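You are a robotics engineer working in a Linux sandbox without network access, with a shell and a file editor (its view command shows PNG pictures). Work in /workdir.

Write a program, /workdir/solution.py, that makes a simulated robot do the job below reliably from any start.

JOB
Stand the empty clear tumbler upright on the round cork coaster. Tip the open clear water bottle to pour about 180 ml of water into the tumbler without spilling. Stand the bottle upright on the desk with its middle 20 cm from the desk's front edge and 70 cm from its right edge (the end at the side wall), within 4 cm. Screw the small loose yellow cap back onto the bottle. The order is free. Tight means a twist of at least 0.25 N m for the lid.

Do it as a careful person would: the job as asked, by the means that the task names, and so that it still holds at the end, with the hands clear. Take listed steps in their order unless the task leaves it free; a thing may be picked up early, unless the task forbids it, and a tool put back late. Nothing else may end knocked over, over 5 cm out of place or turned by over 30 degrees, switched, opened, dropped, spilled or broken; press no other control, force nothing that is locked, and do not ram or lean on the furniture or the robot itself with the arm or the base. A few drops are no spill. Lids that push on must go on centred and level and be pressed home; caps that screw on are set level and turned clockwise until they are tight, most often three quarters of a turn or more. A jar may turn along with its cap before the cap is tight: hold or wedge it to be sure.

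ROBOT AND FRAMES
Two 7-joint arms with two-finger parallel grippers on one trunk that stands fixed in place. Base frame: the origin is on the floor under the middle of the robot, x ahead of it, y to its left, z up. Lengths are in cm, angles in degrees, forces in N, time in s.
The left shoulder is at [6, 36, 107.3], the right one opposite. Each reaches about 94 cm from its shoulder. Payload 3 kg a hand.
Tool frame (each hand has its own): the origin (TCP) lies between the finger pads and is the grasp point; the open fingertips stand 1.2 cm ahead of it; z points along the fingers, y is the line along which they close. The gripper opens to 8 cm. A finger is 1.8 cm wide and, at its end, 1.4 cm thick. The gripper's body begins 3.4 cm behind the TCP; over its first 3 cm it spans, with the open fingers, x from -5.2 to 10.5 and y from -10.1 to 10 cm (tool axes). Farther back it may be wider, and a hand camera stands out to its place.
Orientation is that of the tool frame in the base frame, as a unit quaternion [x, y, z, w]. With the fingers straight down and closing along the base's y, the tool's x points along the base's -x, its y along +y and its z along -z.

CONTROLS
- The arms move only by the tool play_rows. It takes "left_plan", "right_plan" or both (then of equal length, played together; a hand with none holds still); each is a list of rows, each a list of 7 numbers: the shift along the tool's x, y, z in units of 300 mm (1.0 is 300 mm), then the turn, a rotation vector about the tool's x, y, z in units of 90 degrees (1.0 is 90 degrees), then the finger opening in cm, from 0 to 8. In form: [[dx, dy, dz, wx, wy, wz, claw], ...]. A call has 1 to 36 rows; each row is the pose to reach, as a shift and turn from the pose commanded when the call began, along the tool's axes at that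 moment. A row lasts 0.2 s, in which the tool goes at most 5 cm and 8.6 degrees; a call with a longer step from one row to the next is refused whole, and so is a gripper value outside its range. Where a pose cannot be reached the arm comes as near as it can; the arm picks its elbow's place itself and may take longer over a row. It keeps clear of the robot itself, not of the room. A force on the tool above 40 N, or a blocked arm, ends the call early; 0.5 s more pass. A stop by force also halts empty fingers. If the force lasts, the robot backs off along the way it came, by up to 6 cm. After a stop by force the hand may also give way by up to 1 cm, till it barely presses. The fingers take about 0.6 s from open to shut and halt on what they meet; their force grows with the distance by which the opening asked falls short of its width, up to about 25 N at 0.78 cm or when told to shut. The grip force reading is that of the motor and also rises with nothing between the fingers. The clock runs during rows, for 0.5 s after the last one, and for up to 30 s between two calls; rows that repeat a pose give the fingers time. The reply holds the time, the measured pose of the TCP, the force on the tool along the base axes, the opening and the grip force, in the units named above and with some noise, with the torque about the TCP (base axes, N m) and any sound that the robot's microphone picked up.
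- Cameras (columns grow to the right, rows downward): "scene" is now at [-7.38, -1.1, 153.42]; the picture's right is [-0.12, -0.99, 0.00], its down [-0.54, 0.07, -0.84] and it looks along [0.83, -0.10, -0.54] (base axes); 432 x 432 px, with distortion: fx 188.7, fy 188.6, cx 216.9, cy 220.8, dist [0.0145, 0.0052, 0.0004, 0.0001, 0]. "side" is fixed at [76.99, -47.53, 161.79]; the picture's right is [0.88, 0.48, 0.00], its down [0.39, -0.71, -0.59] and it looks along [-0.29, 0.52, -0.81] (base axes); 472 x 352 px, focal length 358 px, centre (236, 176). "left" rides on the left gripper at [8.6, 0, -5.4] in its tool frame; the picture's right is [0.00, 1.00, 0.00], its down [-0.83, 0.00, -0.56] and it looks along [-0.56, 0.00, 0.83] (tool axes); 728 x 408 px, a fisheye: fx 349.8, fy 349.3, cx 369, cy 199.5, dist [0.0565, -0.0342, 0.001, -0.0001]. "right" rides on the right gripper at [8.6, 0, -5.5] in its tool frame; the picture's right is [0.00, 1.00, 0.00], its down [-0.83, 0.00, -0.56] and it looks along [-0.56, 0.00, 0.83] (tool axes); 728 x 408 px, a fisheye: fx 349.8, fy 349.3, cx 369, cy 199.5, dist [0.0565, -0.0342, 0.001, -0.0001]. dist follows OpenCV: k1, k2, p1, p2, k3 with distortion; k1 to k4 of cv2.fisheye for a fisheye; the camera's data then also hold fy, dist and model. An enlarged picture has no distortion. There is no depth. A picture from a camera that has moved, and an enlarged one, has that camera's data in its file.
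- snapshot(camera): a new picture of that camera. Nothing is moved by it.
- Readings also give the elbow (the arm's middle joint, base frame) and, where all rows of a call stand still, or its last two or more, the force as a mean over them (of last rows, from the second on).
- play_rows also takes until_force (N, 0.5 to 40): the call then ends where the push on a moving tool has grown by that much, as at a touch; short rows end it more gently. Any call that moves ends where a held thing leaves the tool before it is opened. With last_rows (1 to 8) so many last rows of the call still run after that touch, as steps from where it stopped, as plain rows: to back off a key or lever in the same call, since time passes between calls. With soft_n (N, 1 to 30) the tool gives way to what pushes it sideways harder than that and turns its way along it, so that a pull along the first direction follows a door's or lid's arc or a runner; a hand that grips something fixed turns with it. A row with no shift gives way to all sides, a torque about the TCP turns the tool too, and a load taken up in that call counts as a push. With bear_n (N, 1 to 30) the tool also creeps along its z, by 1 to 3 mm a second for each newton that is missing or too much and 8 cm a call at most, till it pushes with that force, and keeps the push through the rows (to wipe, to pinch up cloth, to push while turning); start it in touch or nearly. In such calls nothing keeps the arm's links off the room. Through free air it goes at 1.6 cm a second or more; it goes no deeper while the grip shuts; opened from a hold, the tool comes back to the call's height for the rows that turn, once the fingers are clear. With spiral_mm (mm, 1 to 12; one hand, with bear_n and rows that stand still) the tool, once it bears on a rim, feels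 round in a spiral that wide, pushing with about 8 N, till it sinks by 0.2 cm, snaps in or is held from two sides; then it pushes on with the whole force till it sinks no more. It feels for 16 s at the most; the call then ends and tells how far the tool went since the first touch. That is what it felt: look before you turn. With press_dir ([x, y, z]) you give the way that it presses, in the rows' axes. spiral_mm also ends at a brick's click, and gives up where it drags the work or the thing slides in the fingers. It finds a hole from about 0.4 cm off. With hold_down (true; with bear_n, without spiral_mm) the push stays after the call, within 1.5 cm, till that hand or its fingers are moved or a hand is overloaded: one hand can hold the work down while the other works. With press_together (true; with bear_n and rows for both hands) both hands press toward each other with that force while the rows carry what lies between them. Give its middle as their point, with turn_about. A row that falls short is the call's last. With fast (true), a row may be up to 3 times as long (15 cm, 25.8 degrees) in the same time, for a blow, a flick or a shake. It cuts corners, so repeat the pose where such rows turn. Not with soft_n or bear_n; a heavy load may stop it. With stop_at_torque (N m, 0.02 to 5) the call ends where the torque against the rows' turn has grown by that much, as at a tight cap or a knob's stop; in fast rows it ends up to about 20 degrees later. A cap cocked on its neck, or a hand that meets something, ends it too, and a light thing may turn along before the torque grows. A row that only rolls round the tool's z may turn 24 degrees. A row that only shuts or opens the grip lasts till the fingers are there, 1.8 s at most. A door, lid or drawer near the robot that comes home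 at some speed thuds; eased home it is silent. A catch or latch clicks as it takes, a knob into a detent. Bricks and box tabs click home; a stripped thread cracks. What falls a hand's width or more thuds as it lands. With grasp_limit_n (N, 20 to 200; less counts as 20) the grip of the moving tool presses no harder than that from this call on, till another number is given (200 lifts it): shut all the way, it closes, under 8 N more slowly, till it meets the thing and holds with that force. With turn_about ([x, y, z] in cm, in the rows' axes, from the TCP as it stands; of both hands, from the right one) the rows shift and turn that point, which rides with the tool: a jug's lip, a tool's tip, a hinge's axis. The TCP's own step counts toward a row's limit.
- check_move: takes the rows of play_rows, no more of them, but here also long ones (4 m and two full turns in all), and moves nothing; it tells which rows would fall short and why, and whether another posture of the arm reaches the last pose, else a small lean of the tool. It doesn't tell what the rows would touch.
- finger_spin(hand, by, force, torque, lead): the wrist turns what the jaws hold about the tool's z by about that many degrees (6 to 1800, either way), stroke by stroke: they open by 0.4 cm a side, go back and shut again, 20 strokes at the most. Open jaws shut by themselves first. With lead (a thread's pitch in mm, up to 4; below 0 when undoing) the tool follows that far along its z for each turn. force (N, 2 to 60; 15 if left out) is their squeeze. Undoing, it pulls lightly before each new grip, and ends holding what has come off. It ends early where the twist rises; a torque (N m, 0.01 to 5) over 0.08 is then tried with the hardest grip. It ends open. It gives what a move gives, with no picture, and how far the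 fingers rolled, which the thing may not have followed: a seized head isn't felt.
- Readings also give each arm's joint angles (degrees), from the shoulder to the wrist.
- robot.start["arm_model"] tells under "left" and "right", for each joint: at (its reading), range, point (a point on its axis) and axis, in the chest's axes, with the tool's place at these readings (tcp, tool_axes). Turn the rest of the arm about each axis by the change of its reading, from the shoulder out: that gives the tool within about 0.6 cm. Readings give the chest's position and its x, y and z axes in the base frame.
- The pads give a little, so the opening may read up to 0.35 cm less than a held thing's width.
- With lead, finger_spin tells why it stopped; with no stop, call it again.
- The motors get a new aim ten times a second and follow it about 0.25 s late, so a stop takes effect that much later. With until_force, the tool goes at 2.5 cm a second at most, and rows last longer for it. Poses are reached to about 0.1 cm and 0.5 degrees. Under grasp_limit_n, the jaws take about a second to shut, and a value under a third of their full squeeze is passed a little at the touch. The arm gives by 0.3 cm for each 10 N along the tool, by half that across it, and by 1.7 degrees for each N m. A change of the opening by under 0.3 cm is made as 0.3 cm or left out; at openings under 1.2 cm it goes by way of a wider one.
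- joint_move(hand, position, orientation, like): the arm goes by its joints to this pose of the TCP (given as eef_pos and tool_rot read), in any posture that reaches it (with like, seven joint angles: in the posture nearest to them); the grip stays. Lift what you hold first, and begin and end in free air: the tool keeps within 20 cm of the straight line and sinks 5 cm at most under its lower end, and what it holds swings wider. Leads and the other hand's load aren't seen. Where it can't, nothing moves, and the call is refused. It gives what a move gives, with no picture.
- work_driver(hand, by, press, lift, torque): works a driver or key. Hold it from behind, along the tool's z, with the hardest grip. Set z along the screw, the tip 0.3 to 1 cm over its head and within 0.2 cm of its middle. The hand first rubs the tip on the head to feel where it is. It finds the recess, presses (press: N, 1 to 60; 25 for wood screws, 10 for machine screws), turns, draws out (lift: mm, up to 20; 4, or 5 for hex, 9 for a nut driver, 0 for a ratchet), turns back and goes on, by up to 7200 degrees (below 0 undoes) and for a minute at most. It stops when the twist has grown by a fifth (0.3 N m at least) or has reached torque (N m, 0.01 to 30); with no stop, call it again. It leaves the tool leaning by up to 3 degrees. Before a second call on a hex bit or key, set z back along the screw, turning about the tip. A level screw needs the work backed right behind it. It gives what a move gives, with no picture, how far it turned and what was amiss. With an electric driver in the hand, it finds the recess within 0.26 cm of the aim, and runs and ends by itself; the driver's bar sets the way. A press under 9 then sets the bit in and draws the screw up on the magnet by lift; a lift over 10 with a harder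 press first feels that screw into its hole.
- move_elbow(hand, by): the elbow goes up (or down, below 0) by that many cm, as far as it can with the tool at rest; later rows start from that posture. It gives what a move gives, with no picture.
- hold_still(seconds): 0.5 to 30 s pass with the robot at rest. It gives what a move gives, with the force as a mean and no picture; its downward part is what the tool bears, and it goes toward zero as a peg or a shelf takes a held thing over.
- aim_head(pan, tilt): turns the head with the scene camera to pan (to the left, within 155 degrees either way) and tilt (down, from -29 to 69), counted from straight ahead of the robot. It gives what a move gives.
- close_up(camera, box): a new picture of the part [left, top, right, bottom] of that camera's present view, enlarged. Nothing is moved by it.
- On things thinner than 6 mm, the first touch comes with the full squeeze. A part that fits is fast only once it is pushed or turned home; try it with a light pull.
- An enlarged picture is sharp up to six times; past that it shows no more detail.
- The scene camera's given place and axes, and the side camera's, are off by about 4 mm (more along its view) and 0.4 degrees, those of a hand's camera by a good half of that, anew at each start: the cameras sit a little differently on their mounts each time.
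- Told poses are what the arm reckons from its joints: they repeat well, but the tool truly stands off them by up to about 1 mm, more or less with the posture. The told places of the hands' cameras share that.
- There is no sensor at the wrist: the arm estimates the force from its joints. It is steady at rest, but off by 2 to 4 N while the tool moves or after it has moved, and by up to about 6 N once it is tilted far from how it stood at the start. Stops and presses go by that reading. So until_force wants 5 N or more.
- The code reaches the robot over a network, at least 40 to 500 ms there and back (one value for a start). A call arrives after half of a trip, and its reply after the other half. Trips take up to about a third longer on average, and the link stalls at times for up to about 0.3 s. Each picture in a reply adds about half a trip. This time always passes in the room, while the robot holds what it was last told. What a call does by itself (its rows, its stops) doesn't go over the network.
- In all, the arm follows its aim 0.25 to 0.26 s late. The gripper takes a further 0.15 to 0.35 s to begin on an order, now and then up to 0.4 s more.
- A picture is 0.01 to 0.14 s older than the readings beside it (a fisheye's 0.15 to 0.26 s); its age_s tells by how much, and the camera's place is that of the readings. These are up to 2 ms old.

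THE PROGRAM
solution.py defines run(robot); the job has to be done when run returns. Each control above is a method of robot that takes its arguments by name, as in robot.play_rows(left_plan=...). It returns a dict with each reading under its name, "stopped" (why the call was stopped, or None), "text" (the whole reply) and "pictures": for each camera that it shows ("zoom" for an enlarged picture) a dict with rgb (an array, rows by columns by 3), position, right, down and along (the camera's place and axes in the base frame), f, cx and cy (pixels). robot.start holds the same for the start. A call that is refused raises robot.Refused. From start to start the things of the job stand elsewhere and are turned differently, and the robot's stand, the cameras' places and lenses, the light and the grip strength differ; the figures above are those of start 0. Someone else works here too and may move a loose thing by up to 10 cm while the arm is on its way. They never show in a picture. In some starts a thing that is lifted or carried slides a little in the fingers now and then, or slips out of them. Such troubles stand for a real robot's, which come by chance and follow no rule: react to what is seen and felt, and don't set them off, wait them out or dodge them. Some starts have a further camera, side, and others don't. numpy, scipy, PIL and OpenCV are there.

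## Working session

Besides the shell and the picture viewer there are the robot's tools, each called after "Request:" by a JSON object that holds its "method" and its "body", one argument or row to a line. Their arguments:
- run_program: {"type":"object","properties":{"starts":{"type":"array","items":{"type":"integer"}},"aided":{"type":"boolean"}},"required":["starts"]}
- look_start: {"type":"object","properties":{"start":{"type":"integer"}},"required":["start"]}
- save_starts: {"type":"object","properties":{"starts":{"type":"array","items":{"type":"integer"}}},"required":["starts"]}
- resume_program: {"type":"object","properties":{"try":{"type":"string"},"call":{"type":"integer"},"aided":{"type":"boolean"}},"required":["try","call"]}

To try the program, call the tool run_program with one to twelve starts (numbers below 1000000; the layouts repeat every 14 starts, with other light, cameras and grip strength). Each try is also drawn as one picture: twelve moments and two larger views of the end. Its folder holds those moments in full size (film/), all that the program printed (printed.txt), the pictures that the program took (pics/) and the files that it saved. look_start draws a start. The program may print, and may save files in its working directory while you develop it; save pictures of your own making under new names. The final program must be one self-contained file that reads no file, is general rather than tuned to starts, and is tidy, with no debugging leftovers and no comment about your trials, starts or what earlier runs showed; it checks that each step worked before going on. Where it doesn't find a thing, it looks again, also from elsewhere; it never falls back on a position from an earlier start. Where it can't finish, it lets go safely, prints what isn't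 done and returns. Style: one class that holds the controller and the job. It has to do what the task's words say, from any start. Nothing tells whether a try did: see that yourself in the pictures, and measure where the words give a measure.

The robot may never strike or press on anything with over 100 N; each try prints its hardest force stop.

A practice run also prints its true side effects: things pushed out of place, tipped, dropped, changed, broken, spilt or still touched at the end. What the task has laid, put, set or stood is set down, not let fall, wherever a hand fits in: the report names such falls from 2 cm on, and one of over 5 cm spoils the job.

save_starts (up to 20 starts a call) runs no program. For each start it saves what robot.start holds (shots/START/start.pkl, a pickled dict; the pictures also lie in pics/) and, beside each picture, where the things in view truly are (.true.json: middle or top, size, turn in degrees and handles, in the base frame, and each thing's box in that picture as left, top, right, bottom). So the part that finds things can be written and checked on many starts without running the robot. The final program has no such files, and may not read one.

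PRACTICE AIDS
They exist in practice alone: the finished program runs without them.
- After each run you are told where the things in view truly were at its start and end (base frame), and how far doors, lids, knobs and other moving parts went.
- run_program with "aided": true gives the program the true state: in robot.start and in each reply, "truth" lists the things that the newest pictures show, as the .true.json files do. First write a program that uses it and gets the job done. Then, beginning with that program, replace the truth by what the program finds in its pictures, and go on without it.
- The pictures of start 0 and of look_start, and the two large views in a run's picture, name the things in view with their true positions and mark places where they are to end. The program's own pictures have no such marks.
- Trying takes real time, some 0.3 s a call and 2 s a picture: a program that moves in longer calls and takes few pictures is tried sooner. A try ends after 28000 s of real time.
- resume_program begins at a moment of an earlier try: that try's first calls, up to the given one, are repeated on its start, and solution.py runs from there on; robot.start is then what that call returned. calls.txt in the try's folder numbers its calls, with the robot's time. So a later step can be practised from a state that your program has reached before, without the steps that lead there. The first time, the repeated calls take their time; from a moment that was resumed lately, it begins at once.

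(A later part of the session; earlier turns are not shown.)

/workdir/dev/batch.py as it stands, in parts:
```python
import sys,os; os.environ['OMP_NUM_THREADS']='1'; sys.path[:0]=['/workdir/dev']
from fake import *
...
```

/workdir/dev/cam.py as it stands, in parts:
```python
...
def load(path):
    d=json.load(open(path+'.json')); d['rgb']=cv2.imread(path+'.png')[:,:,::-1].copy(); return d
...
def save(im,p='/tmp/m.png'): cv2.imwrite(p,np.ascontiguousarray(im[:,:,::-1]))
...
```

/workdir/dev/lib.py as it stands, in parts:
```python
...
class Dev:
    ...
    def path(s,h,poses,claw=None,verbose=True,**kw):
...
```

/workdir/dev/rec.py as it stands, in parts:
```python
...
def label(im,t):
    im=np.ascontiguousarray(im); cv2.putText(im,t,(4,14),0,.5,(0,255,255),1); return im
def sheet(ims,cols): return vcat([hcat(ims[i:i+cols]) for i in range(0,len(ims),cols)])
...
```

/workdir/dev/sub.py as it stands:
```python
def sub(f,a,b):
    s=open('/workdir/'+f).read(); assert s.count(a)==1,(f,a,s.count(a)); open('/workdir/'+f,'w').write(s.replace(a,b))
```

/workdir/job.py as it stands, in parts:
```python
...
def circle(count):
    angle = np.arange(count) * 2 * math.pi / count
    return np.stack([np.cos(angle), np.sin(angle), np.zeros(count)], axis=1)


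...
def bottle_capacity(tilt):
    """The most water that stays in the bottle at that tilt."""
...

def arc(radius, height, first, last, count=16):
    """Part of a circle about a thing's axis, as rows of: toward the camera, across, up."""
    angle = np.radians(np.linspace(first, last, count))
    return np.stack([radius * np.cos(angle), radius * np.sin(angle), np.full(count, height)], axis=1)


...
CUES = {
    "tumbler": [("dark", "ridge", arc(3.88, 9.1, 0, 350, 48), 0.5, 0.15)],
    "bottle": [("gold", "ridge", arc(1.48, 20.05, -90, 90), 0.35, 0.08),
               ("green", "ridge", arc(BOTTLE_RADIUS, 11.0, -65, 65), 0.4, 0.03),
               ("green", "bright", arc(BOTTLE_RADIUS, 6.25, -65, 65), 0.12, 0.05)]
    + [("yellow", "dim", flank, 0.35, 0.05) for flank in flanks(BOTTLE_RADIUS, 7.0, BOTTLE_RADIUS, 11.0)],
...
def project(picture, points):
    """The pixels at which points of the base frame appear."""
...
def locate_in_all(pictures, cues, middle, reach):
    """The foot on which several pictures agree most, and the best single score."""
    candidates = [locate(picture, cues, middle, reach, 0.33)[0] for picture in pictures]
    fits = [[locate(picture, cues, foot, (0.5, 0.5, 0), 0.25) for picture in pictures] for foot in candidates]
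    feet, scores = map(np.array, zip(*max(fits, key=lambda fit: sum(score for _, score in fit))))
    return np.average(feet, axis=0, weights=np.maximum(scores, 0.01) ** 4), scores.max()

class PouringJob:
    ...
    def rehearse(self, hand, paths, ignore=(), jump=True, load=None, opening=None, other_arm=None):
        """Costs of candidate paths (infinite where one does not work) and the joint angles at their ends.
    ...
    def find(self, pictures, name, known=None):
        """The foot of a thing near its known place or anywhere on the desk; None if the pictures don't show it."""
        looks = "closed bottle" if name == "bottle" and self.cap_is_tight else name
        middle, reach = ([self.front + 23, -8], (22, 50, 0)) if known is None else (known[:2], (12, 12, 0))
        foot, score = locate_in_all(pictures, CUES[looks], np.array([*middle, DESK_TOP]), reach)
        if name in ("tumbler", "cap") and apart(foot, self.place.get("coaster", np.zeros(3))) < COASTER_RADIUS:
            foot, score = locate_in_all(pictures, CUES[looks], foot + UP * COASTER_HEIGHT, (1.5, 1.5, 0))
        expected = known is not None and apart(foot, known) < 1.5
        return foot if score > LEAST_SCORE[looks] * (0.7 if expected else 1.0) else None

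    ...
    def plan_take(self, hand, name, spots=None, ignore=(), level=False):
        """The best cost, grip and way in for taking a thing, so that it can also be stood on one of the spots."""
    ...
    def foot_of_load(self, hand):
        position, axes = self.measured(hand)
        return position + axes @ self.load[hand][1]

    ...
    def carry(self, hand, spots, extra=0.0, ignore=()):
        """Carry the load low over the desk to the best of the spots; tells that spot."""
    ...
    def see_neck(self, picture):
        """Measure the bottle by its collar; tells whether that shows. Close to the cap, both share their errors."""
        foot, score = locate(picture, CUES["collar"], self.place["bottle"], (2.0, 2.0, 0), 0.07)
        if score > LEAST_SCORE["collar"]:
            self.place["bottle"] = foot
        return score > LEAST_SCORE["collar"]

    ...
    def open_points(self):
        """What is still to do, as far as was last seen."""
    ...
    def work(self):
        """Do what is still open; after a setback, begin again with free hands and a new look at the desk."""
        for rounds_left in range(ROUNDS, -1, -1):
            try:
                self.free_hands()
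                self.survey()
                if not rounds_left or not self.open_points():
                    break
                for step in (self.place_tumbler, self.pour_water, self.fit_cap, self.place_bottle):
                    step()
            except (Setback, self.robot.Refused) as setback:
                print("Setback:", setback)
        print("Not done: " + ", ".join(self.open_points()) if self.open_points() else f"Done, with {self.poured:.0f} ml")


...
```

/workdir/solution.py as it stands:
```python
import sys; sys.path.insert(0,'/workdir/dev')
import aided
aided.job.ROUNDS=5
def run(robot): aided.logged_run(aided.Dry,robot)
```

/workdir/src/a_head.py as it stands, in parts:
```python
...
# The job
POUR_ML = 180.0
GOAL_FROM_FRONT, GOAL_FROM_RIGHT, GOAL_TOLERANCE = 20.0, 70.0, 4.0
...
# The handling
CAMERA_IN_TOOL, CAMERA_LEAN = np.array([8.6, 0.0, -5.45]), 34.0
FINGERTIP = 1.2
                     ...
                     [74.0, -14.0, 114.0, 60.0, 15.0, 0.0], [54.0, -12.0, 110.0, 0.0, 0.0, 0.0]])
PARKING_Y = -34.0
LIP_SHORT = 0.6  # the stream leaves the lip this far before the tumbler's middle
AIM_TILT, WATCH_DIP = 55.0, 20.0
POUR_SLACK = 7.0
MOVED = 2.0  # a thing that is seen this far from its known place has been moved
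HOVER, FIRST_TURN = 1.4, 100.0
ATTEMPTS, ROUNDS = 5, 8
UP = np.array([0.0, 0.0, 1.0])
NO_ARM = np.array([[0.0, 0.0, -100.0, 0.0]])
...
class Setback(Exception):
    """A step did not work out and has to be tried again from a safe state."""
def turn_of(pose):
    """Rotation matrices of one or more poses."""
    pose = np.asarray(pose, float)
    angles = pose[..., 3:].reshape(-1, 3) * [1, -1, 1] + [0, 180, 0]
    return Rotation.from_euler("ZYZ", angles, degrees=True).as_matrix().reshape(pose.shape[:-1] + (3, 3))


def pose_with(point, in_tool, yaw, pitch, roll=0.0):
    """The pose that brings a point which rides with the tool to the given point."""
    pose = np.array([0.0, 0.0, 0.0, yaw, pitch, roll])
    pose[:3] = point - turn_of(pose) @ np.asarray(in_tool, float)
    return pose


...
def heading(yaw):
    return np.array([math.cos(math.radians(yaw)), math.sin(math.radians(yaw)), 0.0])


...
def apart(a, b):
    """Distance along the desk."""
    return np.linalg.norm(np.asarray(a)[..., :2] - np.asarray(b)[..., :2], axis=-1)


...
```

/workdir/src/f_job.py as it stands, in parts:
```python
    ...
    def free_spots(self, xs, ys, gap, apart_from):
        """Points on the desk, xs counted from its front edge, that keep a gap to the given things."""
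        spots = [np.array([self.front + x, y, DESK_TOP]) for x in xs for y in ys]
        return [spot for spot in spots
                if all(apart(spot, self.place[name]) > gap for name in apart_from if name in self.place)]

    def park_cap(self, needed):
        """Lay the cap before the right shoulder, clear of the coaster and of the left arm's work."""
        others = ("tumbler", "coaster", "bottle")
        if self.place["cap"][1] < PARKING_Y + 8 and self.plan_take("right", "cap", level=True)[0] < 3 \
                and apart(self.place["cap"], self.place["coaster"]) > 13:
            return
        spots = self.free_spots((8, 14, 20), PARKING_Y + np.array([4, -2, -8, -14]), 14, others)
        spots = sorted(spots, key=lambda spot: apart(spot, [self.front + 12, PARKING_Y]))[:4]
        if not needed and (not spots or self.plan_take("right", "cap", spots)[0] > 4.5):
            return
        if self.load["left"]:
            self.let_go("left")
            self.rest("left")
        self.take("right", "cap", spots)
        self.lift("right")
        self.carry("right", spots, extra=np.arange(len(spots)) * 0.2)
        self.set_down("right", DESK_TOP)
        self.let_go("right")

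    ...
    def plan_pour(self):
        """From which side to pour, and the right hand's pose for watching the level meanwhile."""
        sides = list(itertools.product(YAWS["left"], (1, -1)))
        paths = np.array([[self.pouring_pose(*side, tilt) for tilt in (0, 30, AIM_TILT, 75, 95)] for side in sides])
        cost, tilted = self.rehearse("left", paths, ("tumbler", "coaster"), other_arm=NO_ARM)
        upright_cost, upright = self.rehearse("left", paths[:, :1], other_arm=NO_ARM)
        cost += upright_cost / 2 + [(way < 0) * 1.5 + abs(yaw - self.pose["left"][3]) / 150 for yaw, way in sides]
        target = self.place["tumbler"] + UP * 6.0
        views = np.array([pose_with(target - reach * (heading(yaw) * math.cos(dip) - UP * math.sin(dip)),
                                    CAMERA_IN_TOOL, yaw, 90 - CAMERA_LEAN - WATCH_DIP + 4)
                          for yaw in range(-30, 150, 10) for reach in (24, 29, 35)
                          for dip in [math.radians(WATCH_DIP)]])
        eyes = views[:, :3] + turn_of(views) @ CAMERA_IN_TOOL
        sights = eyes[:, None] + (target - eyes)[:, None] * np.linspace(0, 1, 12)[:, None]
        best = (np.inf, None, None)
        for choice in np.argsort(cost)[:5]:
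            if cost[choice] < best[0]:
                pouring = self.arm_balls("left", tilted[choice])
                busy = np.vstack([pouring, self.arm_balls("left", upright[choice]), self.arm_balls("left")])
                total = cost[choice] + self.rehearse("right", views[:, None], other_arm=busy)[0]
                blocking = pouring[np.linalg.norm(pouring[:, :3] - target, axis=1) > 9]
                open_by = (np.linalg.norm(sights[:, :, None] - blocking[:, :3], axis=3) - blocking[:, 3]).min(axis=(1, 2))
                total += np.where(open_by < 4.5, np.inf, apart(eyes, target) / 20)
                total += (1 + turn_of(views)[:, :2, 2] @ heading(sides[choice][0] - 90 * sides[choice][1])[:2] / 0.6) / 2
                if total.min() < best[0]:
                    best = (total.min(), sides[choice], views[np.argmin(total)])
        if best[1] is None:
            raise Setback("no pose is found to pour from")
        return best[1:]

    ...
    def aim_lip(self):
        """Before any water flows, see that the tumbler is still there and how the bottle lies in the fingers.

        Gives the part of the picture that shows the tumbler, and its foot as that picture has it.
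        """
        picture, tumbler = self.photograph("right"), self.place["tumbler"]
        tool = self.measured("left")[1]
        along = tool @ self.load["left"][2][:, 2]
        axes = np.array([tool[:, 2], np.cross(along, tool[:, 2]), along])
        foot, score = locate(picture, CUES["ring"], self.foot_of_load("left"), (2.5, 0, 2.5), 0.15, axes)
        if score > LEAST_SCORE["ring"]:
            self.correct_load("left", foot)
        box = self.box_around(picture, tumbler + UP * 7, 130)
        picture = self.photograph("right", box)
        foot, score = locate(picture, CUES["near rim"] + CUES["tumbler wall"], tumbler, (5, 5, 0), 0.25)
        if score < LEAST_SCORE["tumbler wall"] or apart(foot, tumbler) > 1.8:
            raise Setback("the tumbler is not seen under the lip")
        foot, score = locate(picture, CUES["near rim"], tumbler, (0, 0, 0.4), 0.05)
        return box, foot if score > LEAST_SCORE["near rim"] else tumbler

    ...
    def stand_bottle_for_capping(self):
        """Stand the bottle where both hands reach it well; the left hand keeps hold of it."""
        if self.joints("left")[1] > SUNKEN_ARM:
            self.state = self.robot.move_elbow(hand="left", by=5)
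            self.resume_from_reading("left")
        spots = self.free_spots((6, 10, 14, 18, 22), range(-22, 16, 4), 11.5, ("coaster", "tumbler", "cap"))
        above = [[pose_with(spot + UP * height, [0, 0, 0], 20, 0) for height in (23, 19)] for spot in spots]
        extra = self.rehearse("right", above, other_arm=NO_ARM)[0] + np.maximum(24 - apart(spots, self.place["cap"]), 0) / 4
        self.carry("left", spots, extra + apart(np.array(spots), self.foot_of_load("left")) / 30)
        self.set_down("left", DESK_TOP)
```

View /tmp/m.png

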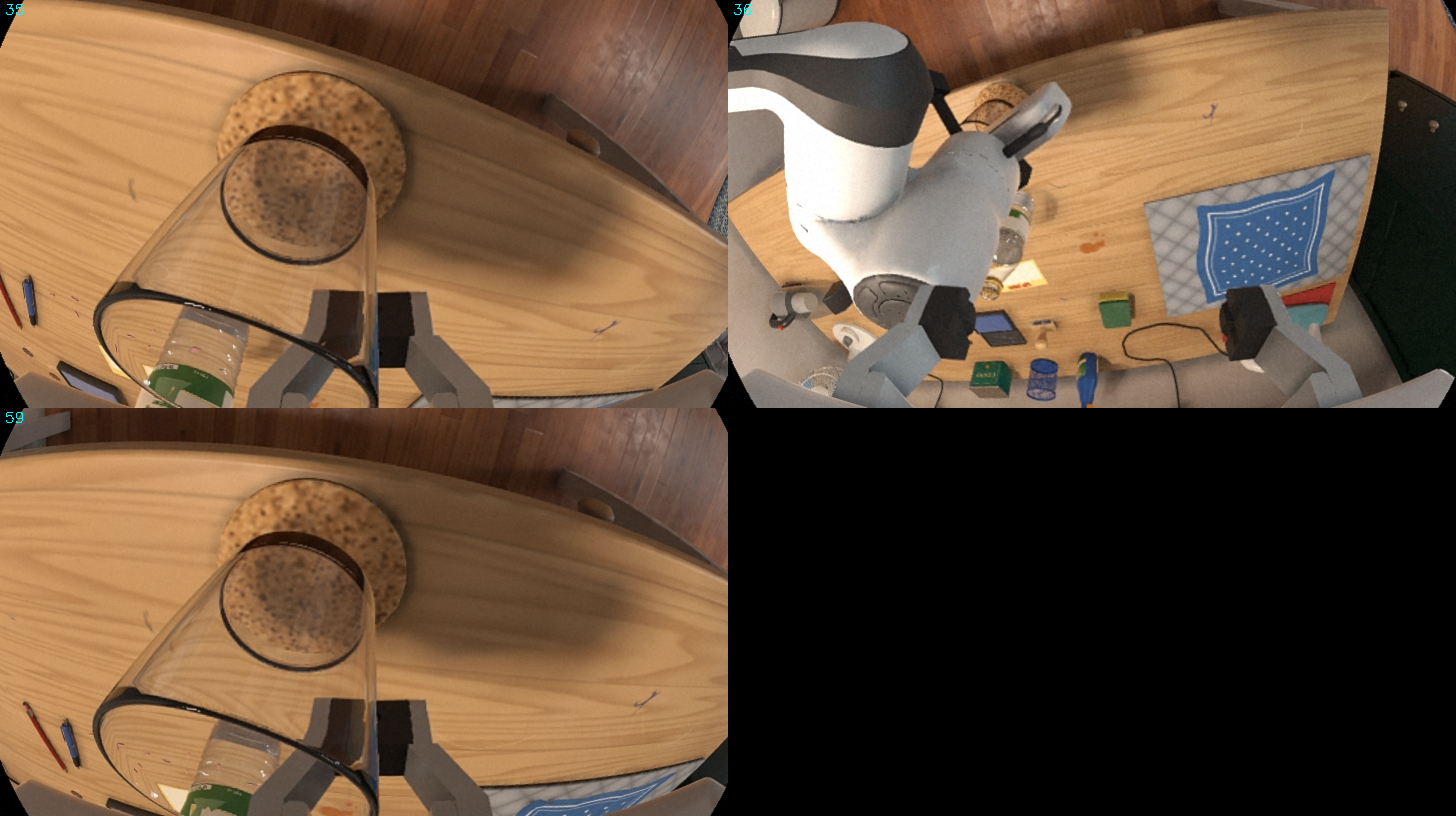

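```bash
cd /workdir; cat > /tmp/e.py <<'E'
import sys,re; sys.path.insert(0,'/workdir/dev')
from sub import sub
sub('src/d_look.py','apart(foot, known) < 1.5','apart(foot, known) < MOVED')
sub('src/f_job.py','(2.5, 0, 2.5), 0.15','(2.5, 0, 4.0), 0.15')
sub('src/f_job.py','''        return [spot for spot in spots
                if all(apart(spot, self.place[name]) > gap for name in apart_from if name in self.place)]
''','''        spots = [spot for spot in spots
                 if all(apart(spot, self.place[name]) > gap for name in apart_from if name in self.place)]
        if not spots:
            raise Setback("there is no free spot on the desk")
        return spots
''')
sub('src/f_job.py','''        if not needed and (not spots or self.plan_take("right", "cap", spots)[0] > 4.5):''','''        if not needed and self.plan_take("right", "cap", spots)[0] > 4.5:''')
sub('src/f_job.py','''                open_by = (np.linalg.norm(sights[:, :, None] - blocking[:, :3], axis=3) - blocking[:, 3]).min(axis=(1, 2))
                total += np.where(open_by < 4.5, np.inf, apart(eyes, target) / 20)
                total += (1 + turn_of(views)[:, :2, 2] @ heading(sides[choice][0] - 90 * sides[choice][1])[:2] / 0.6) / 2
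''','''                gaps = np.linalg.norm(sights[:, :, None] - blocking[:, :3], axis=3) - blocking[:, 3]
                total += np.where(gaps.min(axis=(1, 2)) < 4.5, np.inf, apart(eyes, target) / 20)
                yaw, way = sides[choice]
                total += (1 + np.cos(np.radians(views[:, 3] - yaw + 90 * way))) / 2  # best seen against the stream
''')
sub('src/f_job.py','''        views = np.array([pose_with(target - reach * (heading(yaw) * math.cos(dip) - UP * math.sin(dip)),
                                    CAMERA_IN_TOOL, yaw, 90 - CAMERA_LEAN - WATCH_DIP + 4)
                          for yaw in range(-30, 150, 10) for reach in (24, 29, 35)
                          for dip in [math.radians(WATCH_DIP)]])
''','''        cos, sin, _ = heading(WATCH_DIP)
        views = np.array([pose_with(target - reach * (heading(yaw) * cos - UP * sin), CAMERA_IN_TOOL, yaw, WATCH_PITCH)
                          for yaw in range(-30, 150, 10) for reach in (24, 29, 35)])
''')
sub('src/a_head.py','CAMERA_IN_TOOL, CAMERA_LEAN = np.array([8.6, 0.0, -5.45]), 34.0','CAMERA_IN_TOOL = np.array([8.6, 0.0, -5.45])')
sub('src/a_head.py','AIM_TILT, WATCH_DIP = 55.0, 20.0','AIM_TILT = 55.0  # no water flows yet at this tilt\nWATCH_DIP, WATCH_PITCH = 20.0, 40.0  # of the line of sight to the water, and of the hand that watches it')
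sub('src/a_head.py','POUR_SLACK = 7.0\n','')
sub('src/a_head.py','POUR_ML = 180.0','POUR_ML, POUR_SLACK = 180.0, 7.0')
sub('src/a_head.py','HOVER, FIRST_TURN = 1.4, 100.0','HOVER, FIRST_TURN = 1.4, 100.0  # of the cap: its height over the mouth, and the turn that starts the thread')
sub('src/a_head.py','PARKING_Y = -34.0','PARKING_Y = -34.0  # before the right shoulder')
sub('src/f_job.py','''        extra = self.rehearse("right", above, other_arm=NO_ARM)[0] + np.maximum(24 - apart(spots, self.place["cap"]), 0) / 4
        self.carry("left", spots, extra + apart(np.array(spots), self.foot_of_load("left")) / 30)
''','''        extra = self.rehearse("right", above, other_arm=NO_ARM)[0] + apart(spots, self.foot_of_load("left")) / 30
        self.carry("left", spots, extra + np.maximum(24 - apart(spots, self.place["cap"]), 0) / 4)
''')
sub('src/g_rest.py','''        print("Not done: " + ", ".join(self.open_points()) if self.open_points() else f"Done, with {self.poured:.0f} ml")
''','''        left_open = self.open_points()
        print("Not done: " + ", ".join(left_open) if left_open else f"Done, with {self.poured:.0f} ml in the tumbler")
''')
sub('src/g_rest.py','''"""Measure the bottle by its collar; tells whether that shows. Close to the cap, both share their errors."""''','''"""Measure the bottle by its collar; tells whether that shows."""''')
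sub('src/b_vision.py','def arc(radius','\ndef arc(radius')
E
python /tmp/e.py; python build.py; awk 'length>120{print FILENAME":"FNR": "length}' src/*.py; python - <<'E'
import re,ast
s=open('/workdir/job.py').read(); t=ast.parse(s)
names=set()
for n in ast.walk(t):
    if isinstance(n,ast.FunctionDef): names.add(n.name)
for n in t.body:
    if isinstance(n,ast.Assign):
        for x in ast.walk(n.targets[0]):
            if isinstance(x,ast.Name): names.add(x.id)
print([n for n in names if len(re.findall(r'\b'+n+r'\b',s))<2])
E
python -m pyflakes job.py 2>&1 | head; python -m pycodestyle --max-line-length=120 job.py 2>&1 | head; cd dev; python batch.py 0 14
```

```text
['__init__', 'run']
python3.13: No module named pyflakes
python3.13: No module named pycodestyle
failed 0 of 14
```

```bash
cd /workdir; python -c "
import job; print(job.bottle_capacity(55), job.bottle_capacity(30.1))"; cp job.py solution.py
```

```text
507.5060094377964 512.541779587295
```

Request:
{"method": "run_program", "body": {
  "starts": [1000,1001,1002,1003,1004,1005,1006]
}}

```text
start 1000: the program ran to its end; ended at 318 s after 176 calls; force stops 0; side effects: none; picture: runs/032_start1000/film.png
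truly, at the start (base frame, cm): tumbler middle [69.1, -19.5, 79.6], turned -4.0 degrees; coaster top [79.5, -2.0, 75.6], turned -90.0 degrees; water bottle middle [71.5, 13.4, 85.6], turned -121.0 degrees; desk top [100.5, -2.0, 75.0], turned -90.0 degrees
truly, at the end (base frame, cm): tumbler middle [79.4, -2.2, 80.2], turned -4.0 degrees; coaster top [79.5, -2.0, 75.6], turned -90.0 degrees; water bottle middle [77.7, -13.3, 85.6], turned -130.0 degrees; desk top [100.5, -2.0, 75.0], turned -90.0 degrees; lid middle [77.7, -13.3, 96.0], turned 91.0 degrees
truly, parts that move: desk left drawer slides from 0 (shut) to 380 (open) mm: 0 at the start, 0 to 0 on the way, 0 at the end; desk right drawer slides from 0 (shut) to 380 (open) mm: 0 at the start, 0 to 0 on the way, 0 at the end; hand vacuum power button slides from 0 (shut) to 2 (open) mm: -0 at the start, -0 to -0 on the way, -0 at the end; desk cleaner bottle trigger turns from 0 (shut) to 20 (open) degrees: -0 at the start, -0 to -0 on the way, -0 at the end
Done, with 180 ml in the tumbler

start 1001: the program ran to its end; ended at 436 s after 212 calls; force stops 0; side effects: none; picture: runs/032_start1001/film.png
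truly, at the start (base frame, cm): tumbler middle [75.8, -42.4, 79.6], turned -87.0 degrees; coaster top [69.9, -6.7, 75.6], turned -167.0 degrees; water bottle middle [82.0, 14.2, 85.6], turned 93.0 degrees; desk top [105.5, 3.0, 75.0], turned -90.0 degrees; lid middle [74.0, 5.6, 75.6], turned -90.0 degrees; coaster middle [69.9, -6.7, 75.3], turned -167.0 degrees
truly, at the end (base frame, cm): tumbler middle [69.6, -6.9, 80.2], turned -84.0 degrees; coaster top [69.9, -6.8, 75.6], turned -167.0 degrees; water bottle middle [83.3, -8.9, 85.6], turned 110.0 degrees; desk top [105.5, 3.0, 75.0], turned -90.0 degrees; lid middle [83.3, -8.9, 96.0], turned -34.0 degrees
truly, parts that move: desk left drawer slides from 0 (shut) to 380 (open) mm: 0 at the start, 0 to 0 on the way, 0 at the end; desk right drawer slides from 0 (shut) to 380 (open) mm: 0 at the start, 0 to 0 on the way, 0 at the end; desk fan speed dial turns from 0 (shut) to 120 (open) degrees: 0 at the start, 0 to 0 on the way, 0 at the end; hand vacuum power button slides from 0 (shut) to 2 (open) mm: -0 at the start, -0 to -0 on the way, -0 at the end
Setback: the cap slipped out
Done, with 178 ml in the tumbler

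start 1002: the program ran to its end; ended at 297 s after 176 calls; force stops 0; side effects: none; picture: runs/032_start1002/film.png
truly, at the start (base frame, cm): tumbler middle [80.1, -18.6, 79.6], turned -71.0 degrees; coaster top [76.7, 8.0, 75.6], turned -90.0 degrees; water bottle middle [75.7, 23.0, 85.6], turned -90.0 degrees; desk top [100.5, 8.0, 75.0], turned -90.0 degrees; lid middle [66.2, 13.0, 75.6], turned -90.0 degrees
truly, at the end (base frame, cm): tumbler middle [76.4, 8.0, 80.2], turned -132.0 degrees; coaster top [76.8, 8.0, 75.6], turned -90.0 degrees; water bottle middle [77.9, -3.7, 85.6], turned -110.0 degrees; desk top [100.5, 8.0, 75.0], turned -90.0 degrees; lid middle [77.9, -3.7, 96.0], turned 13.0 degrees
truly, parts that move: desk left drawer slides from 0 (shut) to 380 (open) mm: 0 at the start, 0 to 0 on the way, 0 at the end; desk right drawer slides from 0 (shut) to 380 (open) mm: 0 at the start, 0 to 0 on the way, 0 at the end; hand vacuum power button slides from 0 (shut) to 2 (open) mm: -0 at the start, -0 to -0 on the way, -0 at the end; desk fan speed dial turns from 0 (shut) to 120 (open) degrees: 0 at the start, 0 to 0 on the way, 0 at the end; desk cleaner bottle trigger turns from 0 (shut) to 20 (open) degrees: -0 at the start, -0 to -0 on the way, -0 at the end
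Done, with 175 ml in the tumbler

start 1003: the program ran to its end; ended at 318 s after 182 calls; force stops 0; side effects: none; picture: runs/032_start1003/film.png
truly, at the start (base frame, cm): tumbler middle [66.3, -29.2, 79.6], turned -139.0 degrees; coaster top [78.8, 6.2, 75.6], turned 80.0 degrees; water bottle middle [94.0, 20.8, 85.6], turned 61.0 degrees; desk top [100.5, 3.0, 75.0], turned -90.0 degrees; lid middle [69.0, 9.6, 75.6], turned -90.0 degrees
truly, at the end (base frame, cm): tumbler middle [78.6, 6.0, 80.2], turned -76.0 degrees; coaster top [78.8, 6.2, 75.6], turned 80.0 degrees; water bottle middle [77.6, -9.1, 85.6], turned 42.0 degrees; desk top [100.5, 3.0, 75.0], turned -90.0 degrees; lid middle [77.6, -9.1, 96.0], turned 42.0 degrees
truly, parts that move: desk left drawer slides from 0 (shut) to 380 (open) mm: 0 at the start, 0 to 0 on the way, 0 at the end; desk right drawer slides from 0 (shut) to 380 (open) mm: 0 at the start, 0 to 0 on the way, 0 at the end; hand vacuum power button slides from 0 (shut) to 2 (open) mm: -0 at the start, -0 to -0 on the way, -0 at the end; desk fan speed dial turns from 0 (shut) to 120 (open) degrees: 0 at the start, 0 to 0 on the way, 0 at the end; desk fan vanes turns from 0 (shut) to 180 (open) degrees: 0 at the start, 0 to 0 on the way, 0 at the end; desk cleaner bottle trigger turns from 0 (shut) to 20 (open) degrees: -0 at the start, -0 to -0 on the way, -0 at the end
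Done, with 181 ml in the tumbler

start 1004: the program ran to its end; ended at 330 s after 178 calls; force stops 0; side effects: none; picture: runs/032_start1004/film.png
truly, at the start (base frame, cm): tumbler middle [61.1, -13.6, 79.6], turned -75.0 degrees; coaster top [61.0, 18.7, 75.6], turned 12.0 degrees; water bottle middle [71.4, 18.0, 85.6], turned -90.0 degrees; desk top [95.5, 3.0, 75.0], turned -90.0 degrees; coaster middle [61.0, 18.7, 75.3], turned 12.0 degrees; lid middle [61.9, 8.0, 75.6], turned -90.0 degrees
truly, at the end (base frame, cm): tumbler middle [60.8, 18.7, 80.2], turned -91.0 degrees; coaster top [61.0, 18.7, 75.6], turned 12.0 degrees; water bottle middle [73.1, -8.9, 85.6], turned -25.0 degrees; desk top [95.5, 3.0, 75.0], turned -90.0 degrees; lid middle [73.1, -8.9, 96.0], turned 39.0 degrees; coaster middle [61.0, 18.7, 75.3], turned 12.0 degrees
truly, parts that move: desk left drawer slides from 0 (shut) to 380 (open) mm: 0 at the start, 0 to 0 on the way, 0 at the end; desk right drawer slides from 0 (shut) to 380 (open) mm: 0 at the start, 0 to 0 on the way, 0 at the end; hand vacuum power button slides from 0 (shut) to 2 (open) mm: -0 at the start, -0 to -0 on the way, -0 at the end
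Done, with 174 ml in the tumbler

start 1005: the program ran to its end; ended at 321 s after 187 calls; force stops 0; side effects: none; picture: runs/032_start1005/film.png
truly, at the start (base frame, cm): tumbler middle [57.3, 1.0, 79.6], turned 33.0 degrees; coaster top [73.7, 6.4, 75.6], turned 89.0 degrees; water bottle middle [66.3, 17.3, 85.6], turned 167.0 degrees; desk top [95.5, 3.0, 75.0], turned -90.0 degrees
truly, at the end (base frame, cm): tumbler middle [73.4, 5.9, 80.2], turned 126.0 degrees; coaster top [73.7, 6.4, 75.6], turned 89.0 degrees; water bottle middle [73.0, -9.8, 85.6], turned 139.0 degrees; desk top [95.5, 3.0, 75.0], turned -90.0 degrees; lid middle [73.0, -9.8, 96.0], turned 53.0 degrees
truly, parts that move: desk left drawer slides from 0 (shut) to 380 (open) mm: 0 at the start, 0 to 0 on the way, 0 at the end; desk right drawer slides from 0 (shut) to 380 (open) mm: 0 at the start, 0 to 0 on the way, 0 at the end; desk cleaner bottle trigger turns from 0 (shut) to 20 (open) degrees: -0 at the start, -0 to -0 on the way, -0 at the end
Done, with 179 ml in the tumbler

start 1006: the program ran to its end; ended at 323 s after 197 calls; force stops 0; side effects: none; picture: runs/032_start1006/film.png
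truly, at the start (base frame, cm): tumbler middle [62.5, -18.5, 79.6], turned 122.0 degrees; coaster top [66.3, -3.5, 75.6], turned -123.0 degrees; water bottle middle [87.5, 24.6, 85.6], turned -180.0 degrees; desk top [100.5, 8.0, 75.0], turned -90.0 degrees
truly, at the end (base frame, cm): tumbler middle [66.5, -3.7, 80.2], turned 123.0 degrees; coaster top [66.3, -3.5, 75.6], turned -123.0 degrees; water bottle middle [78.0, -3.9, 85.6], turned 161.0 degrees; desk top [100.5, 8.0, 75.0], turned -90.0 degrees; lid middle [78.0, -3.9, 96.0], turned 51.0 degrees
truly, parts that move: desk left drawer slides from 0 (shut) to 380 (open) mm: 0 at the start, 0 to 0 on the way, 0 at the end; desk right drawer slides from 0 (shut) to 380 (open) mm: 0 at the start, 0 to 0 on the way, 0 at the end; hand vacuum power button slides from 0 (shut) to 2 (open) mm: -0 at the start, -0 to -0 on the way, -0 at the end; desk fan speed dial turns from 0 (shut) to 120 (open) degrees: 0 at the start, 0 to 0 on the way, 0 at the end; desk cleaner bottle trigger turns from 0 (shut) to 20 (open) degrees: -0 at the start, -0 to -0 on the way, -0 at the end
Setback: the cap slipped out
Done, with 175 ml in the tumbler
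```

Request:
{"method": "run_program", "body": {
  "starts": [1007,1008,1009,1010,1011,1012,1013]
}}

```text
start 1007: the program ran to its end; ended at 679 s after 358 calls; force stops 0; side effects: none; picture: runs/033_start1007/film.png
truly, at the start (base frame, cm): tumbler middle [68.0, -15.7, 79.6], turned -25.0 degrees; coaster top [62.7, 0.2, 75.6], turned -172.0 degrees; water bottle middle [65.3, 19.6, 85.6], turned 4.0 degrees; desk top [95.5, 3.0, 75.0], turned -90.0 degrees; lid middle [64.0, 9.6, 75.6], turned -90.0 degrees; coaster middle [62.7, 0.2, 75.3], turned -172.0 degrees
truly, at the end (base frame, cm): tumbler middle [62.0, 1.1, 80.2], turned -28.0 degrees; coaster top [62.4, 1.0, 75.6], turned -173.0 degrees; water bottle middle [73.3, -8.4, 85.6], turned 0.0 degrees; desk top [95.5, 3.0, 75.0], turned -90.0 degrees; lid middle [73.3, -8.4, 96.0], turned 40.0 degrees
truly, parts that move: desk left drawer slides from 0 (shut) to 380 (open) mm: 0 at the start, 0 to 0 on the way, 0 at the end; desk right drawer slides from 0 (shut) to 380 (open) mm: 0 at the start, 0 to 0 on the way, 0 at the end; hand vacuum power button slides from 0 (shut) to 2 (open) mm: -0 at the start, -0 to -0 on the way, -0 at the end
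Not done: stand the tumbler on the coaster

start 1008: the program ran to its end; ended at 284 s after 180 calls; force stops 0; side effects: none; picture: runs/033_start1008/film.png
truly, at the start (base frame, cm): tumbler middle [62.1, -23.7, 79.6], turned -44.0 degrees; coaster top [76.8, 1.3, 75.6], turned -92.0 degrees; water bottle middle [71.5, 17.8, 85.6], turned -5.0 degrees; desk top [100.5, 3.0, 75.0], turned -90.0 degrees
truly, at the end (base frame, cm): tumbler middle [76.7, 1.3, 80.2], turned -41.0 degrees; coaster top [76.9, 1.3, 75.6], turned -92.0 degrees; water bottle middle [78.2, -8.9, 85.6], turned -11.0 degrees; desk top [100.5, 3.0, 75.0], turned -90.0 degrees; lid middle [78.2, -8.9, 96.0], turned 29.0 degrees
truly, parts that move: desk left drawer slides from 0 (shut) to 380 (open) mm: 0 at the start, 0 to 0 on the way, 0 at the end; desk right drawer slides from 0 (shut) to 380 (open) mm: 0 at the start, 0 to 0 on the way, 0 at the end; hand vacuum power button slides from 0 (shut) to 2 (open) mm: -0 at the start, -0 to -0 on the way, -0 at the end; desk cleaner bottle trigger turns from 0 (shut) to 20 (open) degrees: -0 at the start, -0 to -0 on the way, -0 at the end
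Done, with 180 ml in the tumbler

start 1009: the program ran to its end; ended at 312 s after 182 calls; force stops 0; side effects: none; picture: runs/033_start1009/film.png
truly, at the start (base frame, cm): tumbler middle [78.2, -21.9, 79.6], turned -76.0 degrees; coaster top [63.7, 13.7, 75.6], turned 26.0 degrees; water bottle middle [80.1, 9.4, 85.6], turned -75.0 degrees; desk top [100.5, -2.0, 75.0], turned -90.0 degrees
truly, at the end (base frame, cm): tumbler middle [63.6, 13.6, 80.2], turned -75.0 degrees; coaster top [63.7, 13.7, 75.6], turned 26.0 degrees; water bottle middle [78.1, -14.1, 85.6], turned -36.0 degrees; desk top [100.5, -2.0, 75.0], turned -90.0 degrees; lid middle [78.1, -14.1, 96.0], turned 31.0 degrees; coaster middle [63.7, 13.7, 75.3], turned 26.0 degrees
truly, parts that move: desk left drawer slides from 0 (shut) to 380 (open) mm: 0 at the start, 0 to 0 on the way, 0 at the end; desk right drawer slides from 0 (shut) to 380 (open) mm: 0 at the start, 0 to 0 on the way, 0 at the end
Done, with 175 ml in the tumbler

start 1010: the program ran to its end; ended at 295 s after 171 calls; force stops 0; side effects: none; picture: runs/033_start1010/film.png
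truly, at the start (base frame, cm): tumbler middle [71.8, -17.4, 79.6], turned -133.0 degrees; coaster top [84.5, -4.3, 75.6], turned -90.0 degrees; water bottle middle [77.4, 10.4, 85.6], turned -93.0 degrees; desk top [105.5, -2.0, 75.0], turned -90.0 degrees
truly, at the end (base frame, cm): tumbler middle [84.4, -4.2, 80.2], turned -80.0 degrees; coaster top [84.6, -4.3, 75.6], turned -90.0 degrees; water bottle middle [83.0, -14.1, 85.6], turned -124.0 degrees; desk top [105.5, -2.0, 75.0], turned -90.0 degrees; lid middle [83.0, -14.1, 96.0], turned 20.0 degrees
truly, parts that move: desk left drawer slides from 0 (shut) to 380 (open) mm: 0 at the start, 0 to 0 on the way, 0 at the end; desk right drawer slides from 0 (shut) to 380 (open) mm: 0 at the start, 0 to 0 on the way, 0 at the end; desk cleaner bottle trigger turns from 0 (shut) to 20 (open) degrees: -0 at the start, -0 to -0 on the way, -0 at the end
Done, with 179 ml in the tumbler

start 1011: the program ran to its end; ended at 300 s after 175 calls; force stops 0; side effects: none; picture: runs/033_start1011/film.png
truly, at the start (base frame, cm): tumbler middle [74.9, -25.1, 79.6], turned -39.0 degrees; coaster top [64.9, -11.9, 75.6], turned 80.0 degrees; water bottle middle [91.1, 12.5, 85.6], turned 125.0 degrees; desk top [100.5, -2.0, 75.0], turned -90.0 degrees; coaster middle [64.9, -11.9, 75.3], turned 80.0 degrees
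truly, at the end (base frame, cm): tumbler middle [64.8, -12.0, 80.2], turned -40.0 degrees; coaster top [64.9, -11.9, 75.6], turned 80.0 degrees; water bottle middle [78.2, -14.3, 85.6], turned 106.0 degrees; desk top [100.5, -2.0, 75.0], turned -90.0 degrees; lid middle [78.2, -14.3, 96.0], turned 35.0 degrees; coaster middle [64.9, -11.9, 75.3], turned 80.0 degrees
truly, parts that move: desk left drawer slides from 0 (shut) to 380 (open) mm: 0 at the start, 0 to 0 on the way, 0 at the end; desk right drawer slides from 0 (shut) to 380 (open) mm: 0 at the start, 0 to 0 on the way, 0 at the end; hand vacuum power button slides from 0 (shut) to 2 (open) mm: -0 at the start, -0 to -0 on the way, -0 at the end; desk cleaner bottle trigger turns from 0 (shut) to 20 (open) degrees: -0 at the start, -0 to -0 on the way, -0 at the end
Done, with 174 ml in the tumbler

start 1012: the program ran to its end; ended at 366 s after 214 calls; force stops 0; side effects: none; picture: runs/033_start1012/film.png
truly, at the start (base frame, cm): tumbler middle [62.8, -4.9, 79.6], turned 15.0 degrees; coaster top [79.5, 0.4, 75.6], turned -90.0 degrees; water bottle middle [78.5, 15.4, 85.6], turned -90.0 degrees; desk top [100.5, 3.0, 75.0], turned -90.0 degrees
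truly, at the end (base frame, cm): tumbler middle [79.2, 0.6, 80.2], turned 30.0 degrees; coaster top [79.5, 0.4, 75.6], turned -90.0 degrees; water bottle middle [77.6, -8.0, 85.6], turned -103.0 degrees; desk top [100.5, 3.0, 75.0], turned -90.0 degrees; lid middle [77.6, -8.0, 96.0], turned 110.0 degrees
truly, parts that move: desk left drawer slides from 0 (shut) to 380 (open) mm: 0 at the start, 0 to 0 on the way, 0 at the end; desk right drawer slides from 0 (shut) to 380 (open) mm: 0 at the start, 0 to 0 on the way, 0 at the end; hand vacuum power button slides from 0 (shut) to 2 (open) mm: -0 at the start, -0 to -0 on the way, -0 at the end; desk cleaner bottle trigger turns from 0 (shut) to 20 (open) degrees: -0 at the start, -0 to -0 on the way, -0 at the end
Setback: the cap slipped out
Done, with 181 ml in the tumbler

start 1013: the program ran to its end; ended at 309 s after 176 calls; force stops 0; side effects: none; picture: runs/033_start1013/film.png
truly, at the start (base frame, cm): tumbler middle [69.0, -11.7, 79.6], turned 35.0 degrees; coaster top [79.5, 0.9, 75.6], turned -90.0 degrees; water bottle middle [74.9, 14.0, 85.6], turned 95.0 degrees; desk top [100.5, 3.0, 75.0], turned -90.0 degrees; lid middle [69.0, 5.9, 75.6], turned -90.0 degrees
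truly, at the end (base frame, cm): tumbler middle [79.4, 0.7, 80.2], turned 85.0 degrees; coaster top [79.5, 0.9, 75.6], turned -90.0 degrees; water bottle middle [77.7, -9.1, 85.6], turned 91.0 degrees; desk top [100.5, 3.0, 75.0], turned -90.0 degrees; lid middle [77.7, -9.1, 96.0], turned 38.0 degrees
truly, parts that move: desk left drawer slides from 0 (shut) to 380 (open) mm: 0 at the start, 0 to 0 on the way, 0 at the end; desk right drawer slides from 0 (shut) to 380 (open) mm: 0 at the start, 0 to 0 on the way, 0 at the end; hand vacuum power button slides from 0 (shut) to 2 (open) mm: -0 at the start, -0 to -0 on the way, -0 at the end; desk cleaner bottle trigger turns from 0 (shut) to 20 (open) degrees: -0 at the start, -0 to -0 on the way, -0 at the end
Done, with 175 ml in the tumbler
```

```bash
cd /workdir; ls runs/032_start1000/pics | tr '\n' ' ' | cut -c1-900; echo; ls runs/032_start1000; cat runs/032_start1000/pics/$(ls runs/032_start1000/pics | grep zoom.json | head -1)
```

```text
000_left.json 000_left.png 000_right.json 000_right.png 000_scene.json 000_scene.png 000_side.json 000_side.png 005_left.json 005_left.png 007_right.json 007_right.png 011_right.json 011_right.png 014_right.json 014_right.png 029_left.json 029_left.png 034_right.json 034_right.png 036_right.json 036_right.png 043_left.json 043_left.png 046_right.json 046_right.png 052_right.json 052_right.png 055_right.json 055_right.png 061_left.json 061_left.png 064_left.json 064_left.png 069_right.json 069_right.png 076_right.json 076_right.png 077_zoom.json 077_zoom.png 079_zoom.json 079_zoom.png 081_zoom.json 081_zoom.png 083_zoom.json 083_zoom.png 086_zoom.json 086_zoom.png 088_zoom.json 088_zoom.png 090_zoom.json 090_zoom.png 092_zoom.json 092_zoom.png 095_zoom.json 095_zoom.png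 097_zoom.json 097_zoom.png 099_zoom.json 099_zoom.png 101_zoom.json 101_zoom.png 103_zoom.json 103_zoom.png 106_zoom.jso

calls.txt
film
film.png
pics
printed.txt
solution.py
{"position": [65.08, -19.54, 89.95], "right": [-0.7645, 0.6445, -0.003], "down": [0.1763, 0.2134, 0.9609], "along": [0.62, 0.7342, -0.2767], "f": 892.4, "cx": 367.1, "cy": 404.8, "age_s": 0.242}
```

```bash
cd /workdir; ls runs/033_start1007/pics | grep png | grep -v zoom | tr '\n' ' '; cat > /tmp/s.py <<'E'
import sys; sys.path.insert(0,'/workdir/dev')
from rec import *
import job
from job import *
D='/workdir/runs/033_start1007/pics/'
F=sorted(f[:-4] for f in glob.glob(D+'*.png') if 'zoom' not in f)
L=[f for f in F if 'left' in f]
i=F.index(L[-1]); ims=[]
for f in F[-8:]:
    p=load(f); p['position']=np.array(p['position'])
    c,s=locate_in_all([p],CUES['coaster'],np.array([62.5,.6,75]),(12,12,0)); t,st=locate_in_all([p],CUES['tumbler'],np.array([62.5,.6,75.6]),(12,12,0))
    print(f[-10:],p['position'],'coaster',c,round(s,2),'tumbler',t,round(st,2))
    im=p['rgb'].copy()
    for q in project(p,c+circle(40)*5+UP*.6): cv2.circle(im,tuple(int(v) for v in q),0,(0,255,0),-1)
    u=project(p,np.array([62.3,1,78])).astype(int); x,y=np.clip(u,[90,90],[728-90,408-90]); ims.append(label(cv2.resize(im[y-90:y+90,x-90:x+90],(450,450),interpolation=cv2.INTER_CUBIC),f[-10:]))
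save(sheet(ims,4))
E
python /tmp/s.py
```

```text
000_left.png 000_right.png 000_scene.png 000_side.png 005_left.png 007_right.png 011_right.png 014_right.png 030_left.png 034_right.png 037_right.png 043_left.png 046_right.png 052_right.png 055_right.png 061_left.png 064_left.png 069_right.png 076_right.png 143_right.png 145_right.png 151_right.png 173_right.png 176_right.png 188_left.png 197_right.png 200_left.png 202_right.png 203_left.png 207_right.png 211_right.png 213_right.png 219_left.png 221_right.png 226_right.png 230_left.png 232_right.png 233_left.png 236_right.png 240_right.png 243_right.png 248_left.png 250_right.png 255_right.png 259_left.png 261_right.png 262_left.png 265_right.png 270_right.png 272_right.png 277_left.png 279_right.png 285_right.png 288_left.png 290_right.png 291_left.png 294_right.png 298_right.png 301_right.png 306_left.png 308_right.png 313_right.png 317_left.png 319_right.png 320_left.png 323_right.png 327_right.png 329_right.png 335_left.png 337_right.png 342_right.png 345_left.png 347_right.png 348_left.png 352_right.png 356_right.png 358_right.png 363_left.png 365_right.png 371_right.png 374_left.png 376_right.png 377_left.png 380_right.png 384_right.png 386_right.png 392_left.png 394_right.png 399_right.png 402_left.png 404_right.png /380_right [ 53.4    3.6  100.57] coaster [61.86  0.86 75.  ] 0.55 tumbler [62.75  0.57 75.6 ] 0.42
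/384_right [ 53.45   3.   101.17] coaster [62.05  0.81 75.  ] 0.54 tumbler [62.66  0.68 75.6 ] 0.43
/386_right [53.41  3.   92.71] coaster [62.04  0.94 75.  ] 0.49 tumbler [62.55  0.65 75.6 ] 0.36
s/392_left [ 62.2   38.01 124.74] coaster [66.34  6.04 75.  ] 0.29 tumbler [64.45 -3.13 75.6 ] 0.1
/394_right [52.86  2.74 90.99] coaster [61.22  1.3  75.  ] 0.4 tumbler [68.84 -5.18 75.6 ] 0.19
/399_right [ 52.9    2.7  101.53] coaster [61.92  1.3  75.  ] 0.55 tumbler [62.05  0.77 75.6 ] 0.43
s/402_left [ 62.19  38.01 124.74] coaster [62.04  2.61 75.  ] 0.28 tumbler [51.36  8.4  75.6 ] 0.07
/404_right [ 49.97 -26.33 123.56] coaster [62.05  0.93 75.  ] 0.54 tumbler [61.68  1.37 75.6 ] 0.69
```

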